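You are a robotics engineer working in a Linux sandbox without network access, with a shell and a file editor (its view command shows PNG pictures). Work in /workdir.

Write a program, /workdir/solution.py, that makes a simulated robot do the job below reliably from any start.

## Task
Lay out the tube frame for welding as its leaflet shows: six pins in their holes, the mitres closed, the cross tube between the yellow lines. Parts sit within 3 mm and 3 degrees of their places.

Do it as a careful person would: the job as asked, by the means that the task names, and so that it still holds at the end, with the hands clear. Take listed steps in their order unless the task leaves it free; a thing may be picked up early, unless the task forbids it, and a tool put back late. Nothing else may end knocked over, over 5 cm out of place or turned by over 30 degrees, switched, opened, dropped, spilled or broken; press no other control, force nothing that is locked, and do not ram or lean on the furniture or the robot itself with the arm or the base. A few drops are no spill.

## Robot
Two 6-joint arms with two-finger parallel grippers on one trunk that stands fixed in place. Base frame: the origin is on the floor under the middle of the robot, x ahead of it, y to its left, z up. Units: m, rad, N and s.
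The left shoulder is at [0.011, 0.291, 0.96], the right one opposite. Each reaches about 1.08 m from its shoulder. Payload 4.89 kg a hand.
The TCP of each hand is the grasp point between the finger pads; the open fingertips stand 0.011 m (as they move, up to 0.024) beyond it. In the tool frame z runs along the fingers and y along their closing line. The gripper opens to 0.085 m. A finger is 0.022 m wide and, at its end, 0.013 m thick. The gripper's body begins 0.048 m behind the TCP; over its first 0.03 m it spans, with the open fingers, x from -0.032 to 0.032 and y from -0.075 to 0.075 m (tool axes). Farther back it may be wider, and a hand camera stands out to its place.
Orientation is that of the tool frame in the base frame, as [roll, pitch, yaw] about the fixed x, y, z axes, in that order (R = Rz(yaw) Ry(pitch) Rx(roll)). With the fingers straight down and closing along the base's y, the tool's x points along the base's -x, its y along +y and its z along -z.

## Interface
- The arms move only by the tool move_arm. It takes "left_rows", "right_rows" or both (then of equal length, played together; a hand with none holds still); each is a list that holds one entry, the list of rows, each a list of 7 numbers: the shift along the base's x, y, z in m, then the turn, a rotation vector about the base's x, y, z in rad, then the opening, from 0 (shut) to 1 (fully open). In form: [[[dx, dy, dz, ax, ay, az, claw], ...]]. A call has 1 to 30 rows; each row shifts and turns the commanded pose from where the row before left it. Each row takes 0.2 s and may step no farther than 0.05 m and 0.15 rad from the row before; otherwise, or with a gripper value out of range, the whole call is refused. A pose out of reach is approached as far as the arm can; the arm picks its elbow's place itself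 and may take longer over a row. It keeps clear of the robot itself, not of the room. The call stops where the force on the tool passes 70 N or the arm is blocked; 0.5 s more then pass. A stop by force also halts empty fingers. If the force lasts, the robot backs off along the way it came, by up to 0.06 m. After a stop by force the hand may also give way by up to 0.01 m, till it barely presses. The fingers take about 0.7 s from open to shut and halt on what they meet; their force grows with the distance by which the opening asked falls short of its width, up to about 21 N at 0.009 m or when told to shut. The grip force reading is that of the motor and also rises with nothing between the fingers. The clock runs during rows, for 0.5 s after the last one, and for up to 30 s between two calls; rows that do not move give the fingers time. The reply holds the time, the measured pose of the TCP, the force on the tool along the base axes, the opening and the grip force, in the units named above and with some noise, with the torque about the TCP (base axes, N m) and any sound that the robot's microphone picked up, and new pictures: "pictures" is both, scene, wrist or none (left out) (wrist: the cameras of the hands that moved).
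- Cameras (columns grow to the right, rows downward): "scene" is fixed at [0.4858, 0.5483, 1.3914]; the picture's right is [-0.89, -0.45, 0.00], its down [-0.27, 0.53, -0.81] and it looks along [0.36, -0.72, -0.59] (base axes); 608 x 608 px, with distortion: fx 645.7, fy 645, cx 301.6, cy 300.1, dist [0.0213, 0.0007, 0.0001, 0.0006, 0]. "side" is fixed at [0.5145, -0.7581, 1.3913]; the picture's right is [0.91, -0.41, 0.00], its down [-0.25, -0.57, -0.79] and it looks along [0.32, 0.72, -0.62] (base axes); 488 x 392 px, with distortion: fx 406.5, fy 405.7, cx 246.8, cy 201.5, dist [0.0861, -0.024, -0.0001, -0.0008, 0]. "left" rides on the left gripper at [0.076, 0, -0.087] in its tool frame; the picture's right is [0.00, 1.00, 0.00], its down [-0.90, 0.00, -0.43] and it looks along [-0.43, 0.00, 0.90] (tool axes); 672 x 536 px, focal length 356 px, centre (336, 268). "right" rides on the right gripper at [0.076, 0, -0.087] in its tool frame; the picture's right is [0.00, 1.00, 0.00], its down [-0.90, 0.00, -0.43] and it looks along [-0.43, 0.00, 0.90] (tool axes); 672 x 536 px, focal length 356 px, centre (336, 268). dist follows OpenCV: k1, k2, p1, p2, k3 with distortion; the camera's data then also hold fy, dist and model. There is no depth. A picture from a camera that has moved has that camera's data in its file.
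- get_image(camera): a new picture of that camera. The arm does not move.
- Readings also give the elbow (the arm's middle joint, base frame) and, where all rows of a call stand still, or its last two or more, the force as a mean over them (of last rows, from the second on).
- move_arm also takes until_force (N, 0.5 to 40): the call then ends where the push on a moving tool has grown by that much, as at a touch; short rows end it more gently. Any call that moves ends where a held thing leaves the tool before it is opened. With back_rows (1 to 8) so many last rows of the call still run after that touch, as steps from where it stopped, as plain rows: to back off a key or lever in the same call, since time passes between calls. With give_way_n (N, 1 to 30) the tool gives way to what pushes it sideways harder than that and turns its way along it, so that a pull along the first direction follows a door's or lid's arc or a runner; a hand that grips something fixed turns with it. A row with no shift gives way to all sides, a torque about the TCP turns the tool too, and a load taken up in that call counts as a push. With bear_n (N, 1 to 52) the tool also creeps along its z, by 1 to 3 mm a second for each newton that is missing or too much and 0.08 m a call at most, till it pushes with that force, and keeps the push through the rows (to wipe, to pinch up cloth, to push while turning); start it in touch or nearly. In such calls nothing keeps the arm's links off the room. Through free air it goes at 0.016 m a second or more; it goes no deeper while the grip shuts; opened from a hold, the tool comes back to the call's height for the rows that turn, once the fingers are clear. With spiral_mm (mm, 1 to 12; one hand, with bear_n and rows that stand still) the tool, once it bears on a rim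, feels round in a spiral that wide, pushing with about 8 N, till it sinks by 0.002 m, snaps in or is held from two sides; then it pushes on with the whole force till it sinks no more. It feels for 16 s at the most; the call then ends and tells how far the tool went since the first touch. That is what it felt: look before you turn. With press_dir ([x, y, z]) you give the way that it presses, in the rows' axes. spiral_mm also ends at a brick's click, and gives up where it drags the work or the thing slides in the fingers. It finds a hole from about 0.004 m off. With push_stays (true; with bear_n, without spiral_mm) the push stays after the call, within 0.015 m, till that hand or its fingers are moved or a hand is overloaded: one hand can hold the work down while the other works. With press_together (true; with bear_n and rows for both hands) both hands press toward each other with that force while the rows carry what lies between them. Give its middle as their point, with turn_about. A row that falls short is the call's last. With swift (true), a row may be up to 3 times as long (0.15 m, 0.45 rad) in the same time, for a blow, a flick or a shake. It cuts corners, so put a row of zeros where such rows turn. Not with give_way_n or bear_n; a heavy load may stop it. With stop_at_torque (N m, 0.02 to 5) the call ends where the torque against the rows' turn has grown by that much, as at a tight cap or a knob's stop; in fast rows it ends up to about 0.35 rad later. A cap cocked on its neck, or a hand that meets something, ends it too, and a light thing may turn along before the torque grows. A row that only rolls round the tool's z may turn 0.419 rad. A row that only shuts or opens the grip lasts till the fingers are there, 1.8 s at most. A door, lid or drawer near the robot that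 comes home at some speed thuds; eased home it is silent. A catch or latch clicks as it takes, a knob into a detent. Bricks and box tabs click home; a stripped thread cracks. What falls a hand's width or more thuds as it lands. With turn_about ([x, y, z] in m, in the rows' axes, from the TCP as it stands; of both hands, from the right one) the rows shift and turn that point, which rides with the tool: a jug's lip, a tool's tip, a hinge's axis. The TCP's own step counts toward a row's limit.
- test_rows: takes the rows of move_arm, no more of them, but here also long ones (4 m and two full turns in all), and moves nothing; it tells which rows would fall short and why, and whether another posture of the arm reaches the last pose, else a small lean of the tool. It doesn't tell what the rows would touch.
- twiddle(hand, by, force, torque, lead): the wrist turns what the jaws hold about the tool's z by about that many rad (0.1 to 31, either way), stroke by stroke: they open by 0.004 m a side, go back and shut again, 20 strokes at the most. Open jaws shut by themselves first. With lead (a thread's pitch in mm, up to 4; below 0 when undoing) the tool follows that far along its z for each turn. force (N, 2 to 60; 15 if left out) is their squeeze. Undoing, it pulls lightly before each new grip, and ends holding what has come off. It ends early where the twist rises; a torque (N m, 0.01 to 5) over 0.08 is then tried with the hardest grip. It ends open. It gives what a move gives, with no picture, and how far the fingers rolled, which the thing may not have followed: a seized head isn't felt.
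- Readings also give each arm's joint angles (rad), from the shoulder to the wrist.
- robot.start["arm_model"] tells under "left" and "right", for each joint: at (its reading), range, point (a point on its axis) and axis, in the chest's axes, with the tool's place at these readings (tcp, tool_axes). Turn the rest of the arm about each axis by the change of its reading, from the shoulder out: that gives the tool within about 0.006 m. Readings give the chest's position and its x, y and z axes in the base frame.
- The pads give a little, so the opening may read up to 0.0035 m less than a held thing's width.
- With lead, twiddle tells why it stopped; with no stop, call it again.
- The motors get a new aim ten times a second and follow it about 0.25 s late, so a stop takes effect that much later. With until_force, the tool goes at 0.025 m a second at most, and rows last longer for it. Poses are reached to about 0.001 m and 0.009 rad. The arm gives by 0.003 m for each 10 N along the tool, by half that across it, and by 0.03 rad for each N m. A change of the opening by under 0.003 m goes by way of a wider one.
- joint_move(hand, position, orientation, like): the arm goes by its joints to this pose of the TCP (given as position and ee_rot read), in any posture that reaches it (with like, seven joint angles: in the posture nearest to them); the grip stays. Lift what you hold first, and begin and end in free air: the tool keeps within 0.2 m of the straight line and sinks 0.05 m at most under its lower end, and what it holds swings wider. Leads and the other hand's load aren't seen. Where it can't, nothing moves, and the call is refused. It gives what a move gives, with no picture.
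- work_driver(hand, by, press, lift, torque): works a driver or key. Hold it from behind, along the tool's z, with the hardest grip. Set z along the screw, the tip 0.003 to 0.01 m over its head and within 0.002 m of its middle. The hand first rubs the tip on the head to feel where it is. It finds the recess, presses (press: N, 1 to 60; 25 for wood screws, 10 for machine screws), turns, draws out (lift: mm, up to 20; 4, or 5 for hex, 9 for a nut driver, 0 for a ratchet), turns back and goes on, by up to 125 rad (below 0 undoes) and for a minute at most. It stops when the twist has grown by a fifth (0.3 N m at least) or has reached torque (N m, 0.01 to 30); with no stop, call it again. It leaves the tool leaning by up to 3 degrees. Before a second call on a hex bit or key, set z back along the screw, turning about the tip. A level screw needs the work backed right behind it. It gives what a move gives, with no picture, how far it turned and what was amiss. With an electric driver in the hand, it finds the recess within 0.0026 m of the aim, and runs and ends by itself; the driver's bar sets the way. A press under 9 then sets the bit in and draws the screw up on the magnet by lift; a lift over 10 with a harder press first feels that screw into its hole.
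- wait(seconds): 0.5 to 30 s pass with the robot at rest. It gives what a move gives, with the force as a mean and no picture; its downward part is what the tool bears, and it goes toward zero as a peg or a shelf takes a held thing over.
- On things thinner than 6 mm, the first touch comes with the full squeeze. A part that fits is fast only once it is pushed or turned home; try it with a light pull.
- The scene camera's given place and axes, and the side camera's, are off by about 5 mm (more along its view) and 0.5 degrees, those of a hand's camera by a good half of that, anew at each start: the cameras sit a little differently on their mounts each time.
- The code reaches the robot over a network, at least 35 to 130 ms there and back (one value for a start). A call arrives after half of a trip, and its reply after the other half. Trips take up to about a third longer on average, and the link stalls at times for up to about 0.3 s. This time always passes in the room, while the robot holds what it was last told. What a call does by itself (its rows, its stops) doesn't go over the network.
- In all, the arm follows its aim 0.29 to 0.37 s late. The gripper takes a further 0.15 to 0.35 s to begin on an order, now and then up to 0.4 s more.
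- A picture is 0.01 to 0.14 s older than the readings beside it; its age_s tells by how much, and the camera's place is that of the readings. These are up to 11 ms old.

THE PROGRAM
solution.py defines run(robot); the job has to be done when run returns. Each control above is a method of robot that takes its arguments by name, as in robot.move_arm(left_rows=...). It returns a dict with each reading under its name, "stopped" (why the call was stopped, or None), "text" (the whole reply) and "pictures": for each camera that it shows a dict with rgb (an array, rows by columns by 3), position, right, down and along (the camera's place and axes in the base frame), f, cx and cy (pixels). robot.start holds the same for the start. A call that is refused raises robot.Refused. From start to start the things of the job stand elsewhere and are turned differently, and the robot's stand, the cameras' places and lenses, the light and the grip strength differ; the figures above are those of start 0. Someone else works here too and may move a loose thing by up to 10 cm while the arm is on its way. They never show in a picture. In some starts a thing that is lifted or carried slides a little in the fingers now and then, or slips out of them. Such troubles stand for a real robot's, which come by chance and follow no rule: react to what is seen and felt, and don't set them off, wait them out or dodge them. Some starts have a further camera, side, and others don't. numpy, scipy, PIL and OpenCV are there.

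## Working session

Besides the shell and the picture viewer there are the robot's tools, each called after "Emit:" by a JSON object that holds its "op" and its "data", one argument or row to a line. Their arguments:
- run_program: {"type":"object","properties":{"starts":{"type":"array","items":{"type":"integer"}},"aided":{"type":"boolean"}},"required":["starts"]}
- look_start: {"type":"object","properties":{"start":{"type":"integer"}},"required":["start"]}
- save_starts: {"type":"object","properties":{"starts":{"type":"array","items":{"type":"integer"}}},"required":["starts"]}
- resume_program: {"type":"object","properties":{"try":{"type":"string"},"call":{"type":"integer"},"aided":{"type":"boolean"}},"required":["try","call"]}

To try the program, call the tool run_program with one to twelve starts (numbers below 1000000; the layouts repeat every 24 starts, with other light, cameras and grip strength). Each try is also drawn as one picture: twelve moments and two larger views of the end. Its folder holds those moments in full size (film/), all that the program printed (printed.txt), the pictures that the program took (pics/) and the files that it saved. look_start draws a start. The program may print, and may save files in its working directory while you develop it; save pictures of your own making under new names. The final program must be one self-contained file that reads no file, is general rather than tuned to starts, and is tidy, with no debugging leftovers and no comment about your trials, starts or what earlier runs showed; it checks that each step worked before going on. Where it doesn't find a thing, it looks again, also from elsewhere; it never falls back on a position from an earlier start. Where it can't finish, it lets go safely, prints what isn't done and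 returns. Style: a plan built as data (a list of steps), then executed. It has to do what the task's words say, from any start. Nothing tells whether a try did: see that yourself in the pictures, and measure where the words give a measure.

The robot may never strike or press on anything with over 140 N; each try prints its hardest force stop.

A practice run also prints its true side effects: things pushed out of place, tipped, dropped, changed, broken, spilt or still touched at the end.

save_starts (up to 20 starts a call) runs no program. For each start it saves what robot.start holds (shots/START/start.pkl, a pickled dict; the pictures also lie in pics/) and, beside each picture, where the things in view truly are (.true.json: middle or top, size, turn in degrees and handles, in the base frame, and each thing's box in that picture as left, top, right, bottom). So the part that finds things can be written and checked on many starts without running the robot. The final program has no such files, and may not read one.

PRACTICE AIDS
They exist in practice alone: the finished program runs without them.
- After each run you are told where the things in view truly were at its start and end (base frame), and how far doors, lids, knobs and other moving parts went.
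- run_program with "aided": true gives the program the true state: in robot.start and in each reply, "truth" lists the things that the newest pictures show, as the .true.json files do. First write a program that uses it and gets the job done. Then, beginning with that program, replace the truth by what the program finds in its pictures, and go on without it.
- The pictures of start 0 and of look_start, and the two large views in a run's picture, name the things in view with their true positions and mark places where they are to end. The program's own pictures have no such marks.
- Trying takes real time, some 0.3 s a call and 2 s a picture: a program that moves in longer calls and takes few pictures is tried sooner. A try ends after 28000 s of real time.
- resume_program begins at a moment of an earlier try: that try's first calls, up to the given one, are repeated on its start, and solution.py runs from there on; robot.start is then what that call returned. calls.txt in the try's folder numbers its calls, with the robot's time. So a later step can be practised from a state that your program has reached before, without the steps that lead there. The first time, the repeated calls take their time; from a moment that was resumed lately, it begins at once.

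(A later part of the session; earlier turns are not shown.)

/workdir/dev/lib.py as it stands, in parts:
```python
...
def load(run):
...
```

Emit:
{"op": "run_program", "data": {
  "starts": [148,149,150,151,152,153,154,155,156,157,158,159]
}}

```text
start 148: the program ran to its end; ended at 606 s after 270 calls; force stops 0; side effects: none; picture: runs/030_start148/film.png
truly, at the start (base frame, m): locating pin middle [0.938, -0.154, 0.77], turned -85.0 degrees; locating pin middle [0.942, -0.208, 0.77], turned -85.0 degrees; locating pin middle [0.947, -0.262, 0.77], turned -85.0 degrees; locating pin middle [0.951, -0.315, 0.77], turned -85.0 degrees; locating pin middle [0.956, -0.369, 0.77], turned -85.0 degrees; locating pin middle [0.96, -0.423, 0.77], turned -85.0 degrees; long mitred tube middle [0.716, -0.145, 0.75], turned -174.0 degrees; short mitred tube middle [0.715, -0.204, 0.75], turned 172.0 degrees; short mitred tube middle [0.81, -0.358, 0.75], turned 22.0 degrees; long mitred tube middle [0.73, -0.437, 0.75], turned 1.0 degrees; cross tube middle [0.679, -0.268, 0.75], turned 4.0 degrees
truly, at the end (base frame, m): locating pin middle [0.686, 0.16, 0.786], turned -65.0 degrees; locating pin middle [0.686, 0.01, 0.786], turned -65.0 degrees; locating pin middle [0.736, -0.04, 0.786], turned -65.0 degrees; locating pin middle [0.836, 0.21, 0.786], turned -55.0 degrees; locating pin middle [0.886, 0.16, 0.786], turned -15.0 degrees; locating pin middle [0.886, 0.01, 0.786], turned -56.0 degrees; long mitred tube middle [0.862, 0.085, 0.792], turned 90.0 degrees; short mitred tube middle [0.786, 0.185, 0.792], turned -180.0 degrees; short mitred tube middle [0.786, -0.015, 0.792], turned 0.0 degrees; long mitred tube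 middle [0.709, 0.084, 0.792], turned -90.0 degrees; cross tube middle [0.786, 0.085, 0.792], turned -180.0 degrees; leaflet middle [1.121, 0.056, 0.873], turned -92.0 degrees; new roll middle [0.766, 0.405, 0.758], turned -90.0 degrees; roll board middle [0.801, 0.405, 0.75], turned -90.0 degrees; new roll middle [0.846, 0.405, 0.758], turned -90.0 degrees; black pin block middle [0.949, -0.289, 0.753], turned -85.0 degrees
The frame is laid out.

start 149: the program ran to its end; ended at 608 s after 289 calls; force stops 0; side effects: none; picture: runs/030_start149/film.png
truly, at the start (base frame, m): locating pin middle [0.958, -0.104, 0.77], turned -92.0 degrees; locating pin middle [0.955, -0.158, 0.77], turned -92.0 degrees; locating pin middle [0.953, -0.212, 0.77], turned -92.0 degrees; locating pin middle [0.951, -0.266, 0.77], turned -92.0 degrees; locating pin middle [0.949, -0.32, 0.77], turned -92.0 degrees; locating pin middle [0.946, -0.374, 0.77], turned -92.0 degrees; long mitred tube middle [0.751, -0.151, 0.75], turned -173.0 degrees; short mitred tube middle [0.78, -0.215, 0.75], turned 179.0 degrees; short mitred tube middle [0.799, -0.316, 0.75], turned 4.0 degrees; long mitred tube middle [0.72, -0.399, 0.75], turned 8.0 degrees; cross tube middle [0.752, -0.272, 0.75], turned -1.0 degrees
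truly, at the end (base frame, m): locating pin middle [0.686, 0.16, 0.786], turned -76.0 degrees; locating pin middle [0.686, 0.01, 0.786], turned -73.0 degrees; locating pin middle [0.736, -0.04, 0.786], turned -72.0 degrees; locating pin middle [0.836, 0.21, 0.786], turned -60.0 degrees; locating pin middle [0.886, 0.16, 0.786], turned -72.0 degrees; locating pin middle [0.886, 0.01, 0.786], turned -79.0 degrees; long mitred tube middle [0.863, 0.085, 0.792], turned 90.0 degrees; short mitred tube middle [0.786, 0.185, 0.792], turned 180.0 degrees; short mitred tube middle [0.786, -0.014, 0.792], turned 0.0 degrees; long mitred tube middle [0.71, 0.085, 0.792], turned -90.0 degrees; cross tube middle [0.787, 0.085, 0.792], turned 180.0 degrees; black pin block middle [0.952, -0.239, 0.753], turned -92.0 degrees; new roll middle [0.766, 0.405, 0.758], turned -90.0 degrees; leaflet middle [1.122, -0.104, 0.873], turned -98.0 degrees; roll board middle [0.801, 0.405, 0.75], turned -90.0 degrees; new roll middle [0.846, 0.405, 0.758], turned -90.0 degrees
The frame is laid out.

start 150: the program ran to its end; ended at 581 s after 264 calls; force stops 0; side effects: none; picture: runs/030_start150/film.png
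truly, at the start (base frame, m): locating pin middle [0.973, -0.079, 0.77], turned -101.0 degrees; locating pin middle [0.962, -0.132, 0.77], turned -101.0 degrees; locating pin middle [0.951, -0.185, 0.77], turned -101.0 degrees; locating pin middle [0.941, -0.238, 0.77], turned -101.0 degrees; locating pin middle [0.93, -0.291, 0.77], turned -101.0 degrees; locating pin middle [0.92, -0.344, 0.77], turned -101.0 degrees; long mitred tube middle [0.757, -0.129, 0.75], turned -174.0 degrees; short mitred tube middle [0.739, -0.192, 0.75], turned 172.0 degrees; short mitred tube middle [0.764, -0.326, 0.75], turned -1.0 degrees; long mitred tube middle [0.72, -0.372, 0.75], turned -2.0 degrees; cross tube middle [0.781, -0.251, 0.75], turned 8.0 degrees; new roll middle [0.766, 0.405, 0.758], turned -90.0 degrees
truly, at the end (base frame, m): locating pin middle [0.686, 0.16, 0.786], turned -82.0 degrees; locating pin middle [0.686, 0.01, 0.786], turned -82.0 degrees; locating pin middle [0.736, -0.04, 0.786], turned -91.0 degrees; locating pin middle [0.836, 0.21, 0.786], turned -71.0 degrees; locating pin middle [0.886, 0.16, 0.786], turned -81.0 degrees; locating pin middle [0.886, 0.01, 0.786], turned -82.0 degrees; long mitred tube middle [0.863, 0.085, 0.792], turned 90.0 degrees; short mitred tube middle [0.786, 0.185, 0.792], turned -180.0 degrees; short mitred tube middle [0.786, -0.015, 0.792], turned 0.0 degrees; long mitred tube middle [0.709, 0.085, 0.792], turned -90.0 degrees; cross tube middle [0.786, 0.085, 0.792], turned 180.0 degrees; black pin block middle [0.946, -0.212, 0.753], turned -101.0 degrees; leaflet middle [1.122, 0.056, 0.873], turned -89.0 degrees; new roll middle [0.766, 0.405, 0.758], turned -90.0 degrees; roll board middle [0.801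, 0.405, 0.75], turned -90.0 degrees; new roll middle [0.846, 0.405, 0.758], turned -90.0 degrees
The frame is laid out.

start 151: the program ran to its end; ended at 629 s after 274 calls; force stops 0; side effects: none; picture: runs/030_start151/film.png
truly, at the start (base frame, m): locating pin middle [0.94, -0.175, 0.77], turned -92.0 degrees; locating pin middle [0.938, -0.229, 0.77], turned -92.0 degrees; locating pin middle [0.936, -0.283, 0.77], turned -92.0 degrees; locating pin middle [0.934, -0.337, 0.77], turned -92.0 degrees; locating pin middle [0.931, -0.391, 0.77], turned -92.0 degrees; locating pin middle [0.929, -0.445, 0.77], turned -92.0 degrees; long mitred tube middle [0.748, -0.169, 0.75], turned 168.0 degrees; short mitred tube middle [0.775, -0.242, 0.75], turned 178.0 degrees; short mitred tube middle [0.724, -0.363, 0.75], turned 3.0 degrees; long mitred tube middle [0.773, -0.433, 0.75], turned -6.0 degrees; cross tube middle [0.76, -0.299, 0.75], turned -13.0 degrees
truly, at the end (base frame, m): locating pin middle [0.686, 0.11, 0.786], turned -73.0 degrees; locating pin middle [0.686, -0.04, 0.786], turned -72.0 degrees; locating pin middle [0.736, -0.09, 0.786], turned -83.0 degrees; locating pin middle [0.836, 0.16, 0.786], turned -32.0 degrees; locating pin middle [0.886, 0.11, 0.786], turned -22.0 degrees; locating pin middle [0.886, -0.04, 0.786], turned -73.0 degrees; long mitred tube middle [0.863, 0.035, 0.792], turned 90.0 degrees; short mitred tube middle [0.785, 0.135, 0.792], turned 180.0 degrees; short mitred tube middle [0.786, -0.065, 0.792], turned 0.0 degrees; long mitred tube middle [0.709, 0.034, 0.792], turned -90.0 degrees; cross tube middle [0.786, 0.035, 0.792], turned 0.0 degrees; black pin block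 middle [0.935, -0.31, 0.753], turned -92.0 degrees; leaflet middle [1.13, 0.007, 0.873], turned -92.0 degrees; new roll middle [0.766, 0.355, 0.758], turned -90.0 degrees; roll board middle [0.801, 0.355, 0.75], turned -90.0 degrees; new roll middle [0.846, 0.355, 0.758], turned -90.0 degrees
Looking again, because the part is no longer where it was.
The frame is laid out.

start 152: the program ran to its end; ended at 662 s after 290 calls; force stops 0; side effects: none; picture: runs/030_start152/film.png
truly, at the start (base frame, m): locating pin middle [0.97, -0.141, 0.77], turned -98.0 degrees; locating pin middle [0.962, -0.194, 0.77], turned -98.0 degrees; locating pin middle [0.954, -0.248, 0.77], turned -98.0 degrees; locating pin middle [0.947, -0.301, 0.77], turned -98.0 degrees; locating pin middle [0.939, -0.355, 0.77], turned -98.0 degrees; locating pin middle [0.932, -0.408, 0.77], turned -98.0 degrees; long mitred tube middle [0.77, -0.167, 0.75], turned -178.0 degrees; short mitred tube middle [0.774, -0.12, 0.75], turned 175.0 degrees; short mitred tube middle [0.786, -0.346, 0.75], turned 168.0 degrees; long mitred tube middle [0.72, -0.427, 0.75], turned 6.0 degrees; cross tube middle [0.786, -0.238, 0.75], turned 20.0 degrees
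truly, at the end (base frame, m): locating pin middle [0.686, 0.16, 0.786], turned -78.0 degrees; locating pin middle [0.686, 0.01, 0.786], turned -78.0 degrees; locating pin middle [0.736, -0.04, 0.786], turned -78.0 degrees; locating pin middle [0.836, 0.21, 0.786], turned -69.0 degrees; locating pin middle [0.886, 0.16, 0.786], turned -69.0 degrees; locating pin middle [0.886, 0.01, 0.786], turned -68.0 degrees; long mitred tube middle [0.863, 0.085, 0.792], turned 90.0 degrees; short mitred tube middle [0.786, 0.185, 0.792], turned 180.0 degrees; short mitred tube middle [0.786, -0.015, 0.792], turned 0.0 degrees; long mitred tube middle [0.709, 0.085, 0.792], turned -91.0 degrees; cross tube middle [0.786, 0.085, 0.792], turned -180.0 degrees; new roll middle [0.766, 0.405, 0.758], turned -90.0 degrees; roll board middle [0.801, 0.405, 0.75], turned -90.0 degrees; new roll middle [0.846, 0.405, 0.758], turned -90.0 degrees; black pin block middle [0.95, -0.276, 0.753], turned -98.0 degrees
Looking again, because the part is no longer where it was.
The frame is laid out.

start 153: the program ran to its end; ended at 616 s after 279 calls; force stops 0; side effects: none; picture: runs/030_start153/film.png
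truly, at the start (base frame, m): locating pin middle [0.96, -0.117, 0.77], turned -102.0 degrees; locating pin middle [0.949, -0.17, 0.77], turned -102.0 degrees; locating pin middle [0.938, -0.223, 0.77], turned -102.0 degrees; locating pin middle [0.927, -0.275, 0.77], turned -102.0 degrees; locating pin middle [0.917, -0.328, 0.77], turned -102.0 degrees; locating pin middle [0.906, -0.381, 0.77], turned -102.0 degrees; long mitred tube middle [0.72, -0.101, 0.75], turned -178.0 degrees; short mitred tube middle [0.711, -0.194, 0.75], turned 160.0 degrees; short mitred tube middle [0.774, -0.325, 0.75], turned -12.0 degrees; long mitred tube middle [0.735, -0.399, 0.75], turned -10.0 degrees; cross tube middle [0.768, -0.26, 0.75], turned -2.0 degrees; black pin block middle [0.933, -0.249, 0.753], turned -102.0 degrees
truly, at the end (base frame, m): locating pin middle [0.686, 0.16, 0.786], turned -81.0 degrees; locating pin middle [0.686, 0.01, 0.786], turned -81.0 degrees; locating pin middle [0.736, -0.04, 0.786], turned -82.0 degrees; locating pin middle [0.836, 0.21, 0.786], turned -71.0 degrees; locating pin middle [0.886, 0.16, 0.786], turned -71.0 degrees; locating pin middle [0.886, 0.01, 0.786], turned -71.0 degrees; long mitred tube middle [0.862, 0.085, 0.792], turned 90.0 degrees; short mitred tube middle [0.786, 0.185, 0.792], turned 180.0 degrees; short mitred tube middle [0.786, -0.014, 0.792], turned 0.0 degrees; long mitred tube middle [0.709, 0.085, 0.792], turned -90.0 degrees; cross tube middle [0.785, 0.085, 0.792], turned 180.0 degrees; black pin block middle [0.933, -0.249, 0.753], turned -102.0 degrees; new roll middle [0.766, 0.405, 0.758], turned -90.0 degrees; roll board middle [0.801, 0.405, 0.75], turned -90.0 degrees; leaflet middle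 [1.145, 0.02, 0.873], turned -92.0 degrees; new roll middle [0.846, 0.405, 0.758], turned -90.0 degrees
The frame is laid out.

start 154: the program ran to its end; ended at 603 s after 278 calls; force stops 0; side effects: none; picture: runs/030_start154/film.png
truly, at the start (base frame, m): locating pin middle [0.939, -0.156, 0.77], turned -87.0 degrees; locating pin middle [0.941, -0.21, 0.77], turned -87.0 degrees; locating pin middle [0.944, -0.264, 0.77], turned -87.0 degrees; locating pin middle [0.946, -0.318, 0.77], turned -87.0 degrees; locating pin middle [0.949, -0.372, 0.77], turned -87.0 degrees; locating pin middle [0.951, -0.426, 0.77], turned -87.0 degrees; long mitred tube middle [0.74, -0.171, 0.75], turned -178.0 degrees; short mitred tube middle [0.753, -0.223, 0.75], turned -179.0 degrees; short mitred tube middle [0.732, -0.336, 0.75], turned -1.0 degrees; long mitred tube middle [0.767, -0.4, 0.75], turned 10.0 degrees; cross tube middle [0.794, -0.289, 0.75], turned 9.0 degrees
truly, at the end (base frame, m): locating pin middle [0.686, 0.16, 0.786], turned -57.0 degrees; locating pin middle [0.686, 0.01, 0.786], turned -68.0 degrees; locating pin middle [0.736, -0.04, 0.786], turned -68.0 degrees; locating pin middle [0.836, 0.21, 0.786], turned -58.0 degrees; locating pin middle [0.886, 0.16, 0.786], turned -18.0 degrees; locating pin middle [0.886, 0.01, 0.786], turned -57.0 degrees; long mitred tube middle [0.863, 0.085, 0.792], turned 90.0 degrees; short mitred tube middle [0.786, 0.185, 0.792], turned 180.0 degrees; short mitred tube middle [0.787, -0.015, 0.792], turned 0.0 degrees; long mitred tube middle [0.709, 0.084, 0.792], turned -90.0 degrees; cross tube middle [0.786, 0.085, 0.792], turned 180.0 degrees; leaflet middle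 [1.11, -0.011, 0.873], turned -96.0 degrees; new roll middle [0.766, 0.405, 0.758], turned -90.0 degrees; roll board middle [0.801, 0.405, 0.75], turned -90.0 degrees; new roll middle [0.846, 0.405, 0.758], turned -90.0 degrees
The frame is laid out.

start 155: the program ran to its end; ended at 662 s after 296 calls; force stops 0; side effects: none; picture: runs/030_start155/film.png
truly, at the start (base frame, m): locating pin middle [0.934, -0.205, 0.77], turned -96.0 degrees; locating pin middle [0.928, -0.258, 0.77], turned -96.0 degrees; locating pin middle [0.922, -0.312, 0.77], turned -96.0 degrees; locating pin middle [0.916, -0.366, 0.77], turned -96.0 degrees; locating pin middle [0.911, -0.42, 0.77], turned -96.0 degrees; locating pin middle [0.905, -0.473, 0.77], turned -96.0 degrees; long mitred tube middle [0.748, -0.189, 0.75], turned 173.0 degrees; short mitred tube middle [0.752, -0.263, 0.75], turned -167.0 degrees; short mitred tube middle [0.716, -0.378, 0.75], turned -3.0 degrees; long mitred tube middle [0.733, -0.453, 0.75], turned 12.0 degrees; cross tube middle [0.759, -0.319, 0.75], turned 1.0 degrees
truly, at the end (base frame, m): locating pin middle [0.686, 0.11, 0.786], turned -66.0 degrees; locating pin middle [0.686, -0.04, 0.786], turned -79.0 degrees; locating pin middle [0.736, -0.09, 0.786], turned -84.0 degrees; locating pin middle [0.836, 0.16, 0.786], turned -36.0 degrees; locating pin middle [0.886, 0.11, 0.786], turned -25.0 degrees; locating pin middle [0.886, -0.04, 0.786], turned -65.0 degrees; long mitred tube middle [0.863, 0.035, 0.792], turned 90.0 degrees; short mitred tube middle [0.786, 0.135, 0.792], turned 180.0 degrees; short mitred tube middle [0.786, -0.065, 0.792], turned 0.0 degrees; long mitred tube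 middle [0.71, 0.035, 0.792], turned -90.0 degrees; cross tube middle [0.787, 0.035, 0.792], turned 0.0 degrees; new roll middle [0.766, 0.355, 0.758], turned -90.0 degrees; black pin block middle [0.919, -0.339, 0.753], turned -96.0 degrees; roll board middle [0.801, 0.355, 0.75], turned -90.0 degrees; leaflet middle [1.131, -0.129, 0.873], turned -96.0 degrees; new roll middle [0.846, 0.355, 0.758], turned -90.0 degrees
Looking again, because the part is no longer where it was.
The frame is laid out.

start 156: the program ran to its end; ended at 610 s after 274 calls; force stops 0; side effects: none; picture: runs/030_start156/film.png
truly, at the start (base frame, m): locating pin middle [0.971, -0.104, 0.77], turned -101.0 degrees; locating pin middle [0.961, -0.157, 0.77], turned -101.0 degrees; locating pin middle [0.95, -0.21, 0.77], turned -101.0 degrees; locating pin middle [0.94, -0.263, 0.77], turned -101.0 degrees; locating pin middle [0.93, -0.316, 0.77], turned -101.0 degrees; locating pin middle [0.919, -0.369, 0.77], turned -101.0 degrees; long mitred tube middle [0.723, -0.256, 0.75], turned 173.0 degrees; short mitred tube middle [0.747, -0.325, 0.75], turned -173.0 degrees; short mitred tube middle [0.786, -0.44, 0.75], turned 1.0 degrees; long mitred tube middle [0.792, -0.51, 0.75], turned -14.0 degrees; cross tube middle [0.716, -0.392, 0.75], turned 5.0 degrees; new roll middle [0.766, 0.305, 0.758], turned -90.0 degrees
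truly, at the end (base frame, m): locating pin middle [0.686, 0.06, 0.786], turned -81.0 degrees; locating pin middle [0.686, -0.09, 0.786], turned -91.0 degrees; locating pin middle [0.736, -0.14, 0.786], turned -91.0 degrees; locating pin middle [0.836, 0.11, 0.786], turned -81.0 degrees; locating pin middle [0.886, 0.06, 0.786], turned -80.0 degrees; locating pin middle [0.886, -0.09, 0.786], turned -81.0 degrees; long mitred tube middle [0.863, -0.015, 0.792], turned 90.0 degrees; short mitred tube middle [0.786, 0.085, 0.792], turned 180.0 degrees; short mitred tube middle [0.787, -0.114, 0.792], turned 0.0 degrees; long mitred tube middle [0.71, -0.015, 0.792], turned -90.0 degrees; cross tube middle [0.786, -0.015, 0.792], turned 0.0 degrees; black pin block middle [0.945, -0.236, 0.753], turned -101.0 degrees; leaflet middle [1.127, -0.075, 0.873], turned -93.0 degrees; new roll middle [0.766, 0.305, 0.758], turned -90.0 degrees; roll board middle [0.801, 0.305, 0.75], turned -90.0 degrees; new roll middle [0.846, 0.305, 0.758], turned -90.0 degrees
Looking again, because the part is no longer where it was.
The frame is laid out.

start 157: the program ran to its end; ended at 601 s after 270 calls; force stops 0; side effects: none; picture: runs/030_start157/film.png
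truly, at the start (base frame, m): locating pin middle [0.936, -0.125, 0.77], turned -89.0 degrees; locating pin middle [0.938, -0.179, 0.77], turned -89.0 degrees; locating pin middle [0.939, -0.233, 0.77], turned -89.0 degrees; locating pin middle [0.941, -0.287, 0.77], turned -89.0 degrees; locating pin middle [0.942, -0.341, 0.77], turned -89.0 degrees; locating pin middle [0.943, -0.395, 0.77], turned -89.0 degrees; long mitred tube middle [0.746, -0.125, 0.75], turned -170.0 degrees; short mitred tube middle [0.772, -0.197, 0.75], turned -176.0 degrees; short mitred tube middle [0.751, -0.323, 0.75], turned -9.0 degrees; long mitred tube middle [0.778, -0.386, 0.75], turned -5.0 degrees; cross tube middle [0.735, -0.266, 0.75], turned -5.0 degrees
truly, at the end (base frame, m): locating pin middle [0.686, 0.16, 0.786], turned -68.0 degrees; locating pin middle [0.686, 0.01, 0.786], turned -68.0 degrees; locating pin middle [0.736, -0.04, 0.786], turned -69.0 degrees; locating pin middle [0.836, 0.21, 0.786], turned -59.0 degrees; locating pin middle [0.886, 0.16, 0.786], turned -19.0 degrees; locating pin middle [0.886, 0.01, 0.786], turned -65.0 degrees; long mitred tube middle [0.863, 0.085, 0.792], turned 90.0 degrees; short mitred tube middle [0.786, 0.185, 0.792], turned 180.0 degrees; short mitred tube middle [0.786, -0.015, 0.792], turned 0.0 degrees; long mitred tube middle [0.71, 0.085, 0.792], turned -90.0 degrees; cross tube middle [0.785, 0.085, 0.792], turned 180.0 degrees; leaflet middle [1.087, -0.138, 0.873], turned -88.0 degrees; black pin block middle [0.94, -0.26, 0.753], turned -89.0 degrees; new roll middle [0.766, 0.405, 0.758], turned -90.0 degrees; roll board middle [0.801, 0.405, 0.75], turned -90.0 degrees; new roll middle [0.846, 0.405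, 0.758], turned -90.0 degrees
The frame is laid out.

start 158: the program ran to its end; ended at 604 s after 267 calls; force stops 0; side effects: none; picture: runs/030_start158/film.png
truly, at the start (base frame, m): locating pin middle [0.954, -0.113, 0.77], turned -97.0 degrees; locating pin middle [0.948, -0.166, 0.77], turned -97.0 degrees; locating pin middle [0.942, -0.22, 0.77], turned -97.0 degrees; locating pin middle [0.935, -0.274, 0.77], turned -97.0 degrees; locating pin middle [0.929, -0.327, 0.77], turned -97.0 degrees; locating pin middle [0.923, -0.381, 0.77], turned -97.0 degrees; long mitred tube middle [0.727, -0.138, 0.75], turned 7.0 degrees; short mitred tube middle [0.691, -0.214, 0.75], turned -174.0 degrees; short mitred tube middle [0.708, -0.326, 0.75], turned 9.0 degrees; long mitred tube middle [0.733, -0.428, 0.75], turned 5.0 degrees; cross tube middle [0.785, -0.265, 0.75], turned 6.0 degrees; new roll middle [0.766, 0.405, 0.758], turned -90.0 degrees; roll board middle [0.801, 0.405, 0.75], turned -90.0 degrees
truly, at the end (base frame, m): locating pin middle [0.686, 0.16, 0.786], turned -77.0 degrees; locating pin middle [0.686, 0.01, 0.786], turned -77.0 degrees; locating pin middle [0.736, -0.04, 0.786], turned -77.0 degrees; locating pin middle [0.836, 0.21, 0.786], turned -64.0 degrees; locating pin middle [0.886, 0.16, 0.786], turned -26.0 degrees; locating pin middle [0.886, 0.01, 0.786], turned -68.0 degrees; long mitred tube middle [0.863, 0.085, 0.792], turned 90.0 degrees; short mitred tube middle [0.785, 0.185, 0.792], turned 180.0 degrees; short mitred tube middle [0.786, -0.015, 0.792], turned 0.0 degrees; long mitred tube middle [0.709, 0.085, 0.792], turned -90.0 degrees; cross tube middle [0.785,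 0.085, 0.792], turned 180.0 degrees; black pin block middle [0.938, -0.247, 0.753], turned -97.0 degrees; new roll middle [0.766, 0.405, 0.758], turned -90.0 degrees; roll board middle [0.801, 0.405, 0.75], turned -90.0 degrees; new roll middle [0.846, 0.405, 0.758], turned -90.0 degrees
The frame is laid out.

start 159: the program ran to its end; ended at 682 s after 298 calls; force stops 0; side effects: none; picture: runs/030_start159/film.png
truly, at the start (base frame, m): locating pin middle [0.974, -0.13, 0.77], turned -100.0 degrees; locating pin middle [0.965, -0.184, 0.77], turned -100.0 degrees; locating pin middle [0.955, -0.237, 0.77], turned -100.0 degrees; locating pin middle [0.946, -0.29, 0.77], turned -100.0 degrees; locating pin middle [0.937, -0.343, 0.77], turned -100.0 degrees; locating pin middle [0.928, -0.396, 0.77], turned -100.0 degrees; long mitred tube middle [0.724, -0.12, 0.75], turned -174.0 degrees; short mitred tube middle [0.762, -0.208, 0.75], turned -14.0 degrees; short mitred tube middle [0.715, -0.333, 0.75], turned -1.0 degrees; long mitred tube middle [0.747, -0.388, 0.75], turned -2.0 degrees; cross tube middle [0.808, -0.285, 0.75], turned 4.0 degrees
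truly, at the end (base frame, m): locating pin middle [0.686, 0.16, 0.786], turned -75.0 degrees; locating pin middle [0.686, 0.01, 0.786], turned -80.0 degrees; locating pin middle [0.736, -0.04, 0.786], turned -80.0 degrees; locating pin middle [0.836, 0.21, 0.786], turned -70.0 degrees; locating pin middle [0.886, 0.16, 0.786], turned -69.0 degrees; locating pin middle [0.886, 0.01, 0.786], turned -69.0 degrees; long mitred tube middle [0.863, 0.085, 0.792], turned 90.0 degrees; short mitred tube middle [0.786, 0.185, 0.792], turned 180.0 degrees; short mitred tube middle [0.786, -0.016, 0.792], turned 0.0 degrees; long mitred tube middle [0.709, 0.085, 0.792], turned -90.0 degrees; cross tube middle [0.786, 0.085, 0.792], turned 180.0 degrees; new roll middle [0.766, 0.405, 0.758], turned -90.0 degrees; black pin block middle [0.951, -0.263, 0.753], turned -100.0 degrees; leaflet middle [1.14, 0.074, 0.873], turned -97.0 degrees; roll board middle [0.801, 0.405, 0.75], turned -90.0 degrees; new roll middle [0.846, 0.405, 0.758], turned -90.0 degrees
Looking again, because the part slipped out of the fingers.
Looking again, because the part slipped out of the fingers.
The frame is laid out.
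```

```bash
cd /workdir; python3 - <<'EOF'
import glob, json, cv2, numpy as np
y0={151:.035,155:.035,156:-.015}
tiles=[]
for s in range(148,160):
    f=sorted(glob.glob(f'runs/030_start{s}/pics/*_right.png'))[-2]
    c=json.load(open(f[:-4]+'.json')); im=cv2.imread(f)
    P=np.array(c['position']); R=np.array([c['right'],c['down'],c['along']])
    u,v=np.meshgrid(np.linspace(.16,-.16,400),np.linspace(.14,-.14,350))
    X=np.stack([.786+v,y0.get(s,.085)+u,np.full_like(u,.797)],-1)
    L=(X-P)@R.T; px=(L[...,:2]/L[...,2:]*c['f']+[c['cx'],c['cy']]).astype(np.float32)
    t=cv2.remap(im,px,None,cv2.INTER_CUBIC); cv2.putText(t,str(s),(5,20),0,.7,(0,0,255),2); tiles.append(t)
cv2.imwrite('dev/b.png',np.vstack([np.hstack(tiles[i:i+4]) for i in (0,4,8)]))
EOF
cat runs/029_start*/printed.txt runs/030_start*/printed.txt | sort | uniq -c; grep -l slipped runs/029_start*/printed.txt runs/030_start*/printed.txt | wc -l; cmp solution.py runs/030_start159/solution.py && cmp solution.py runs/029_start136/solution.py && echo "same file"
```

```text
      8 Looking again, because the part is no longer where it was.
      8 Looking again, because the part slipped out of the fingers.
     24 The frame is laid out.
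5
same file
```

View /workdir/dev/b.png

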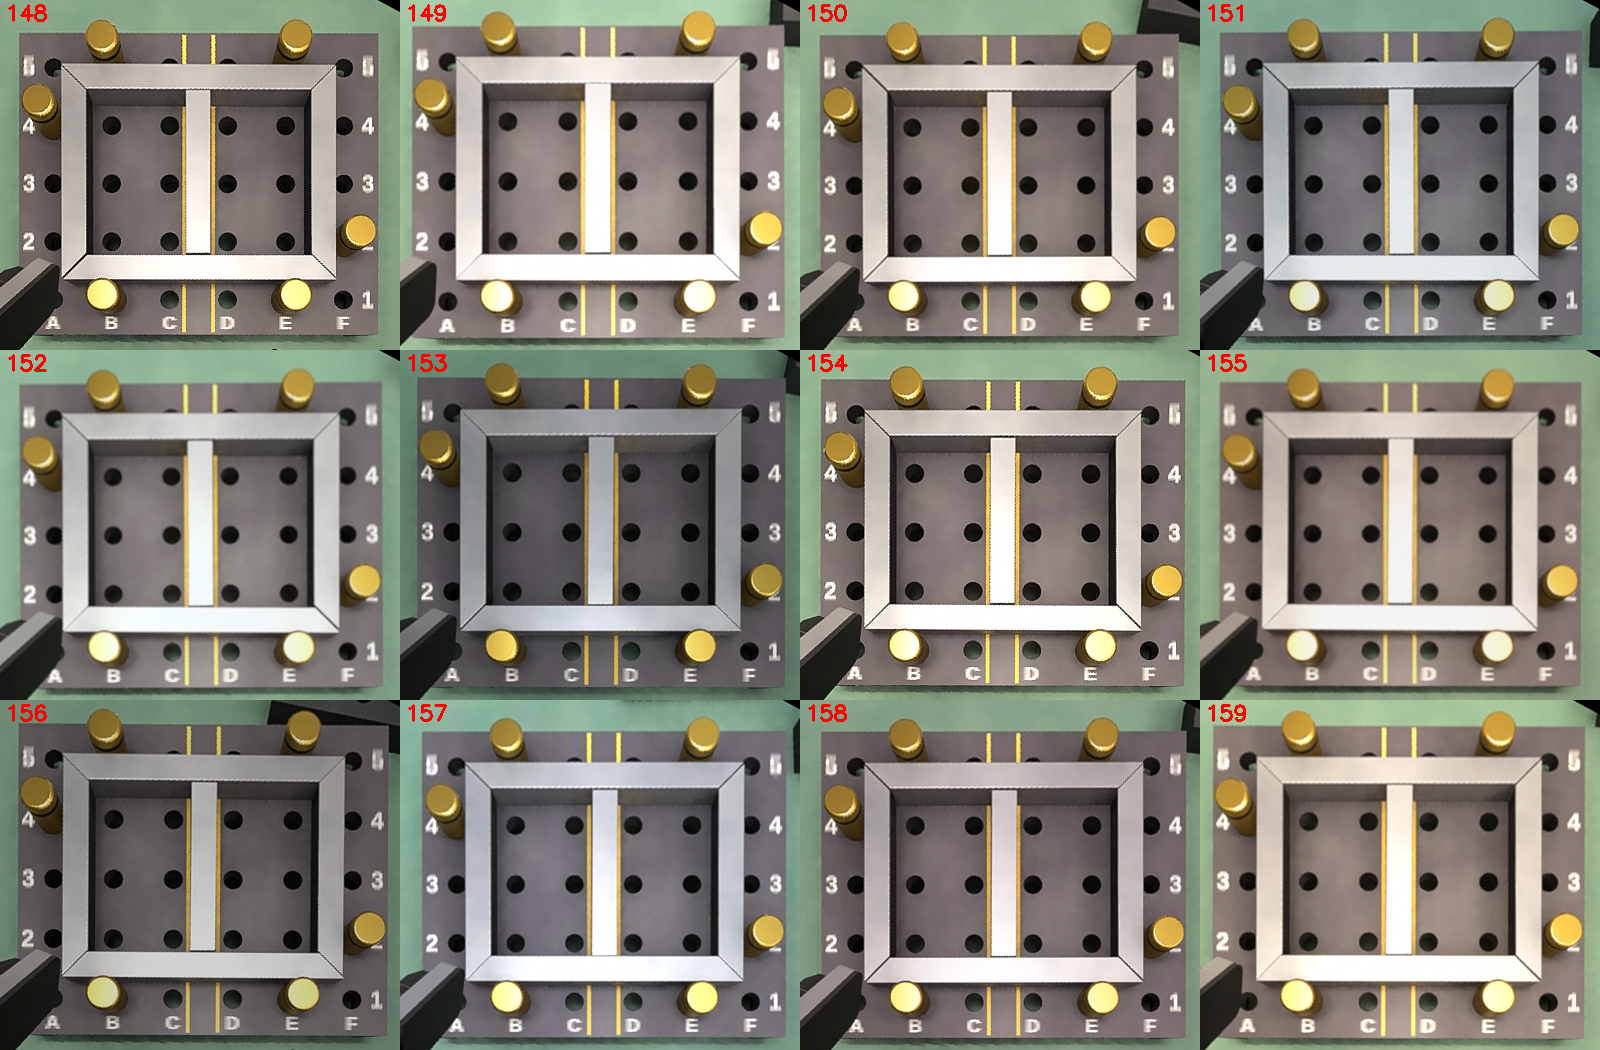

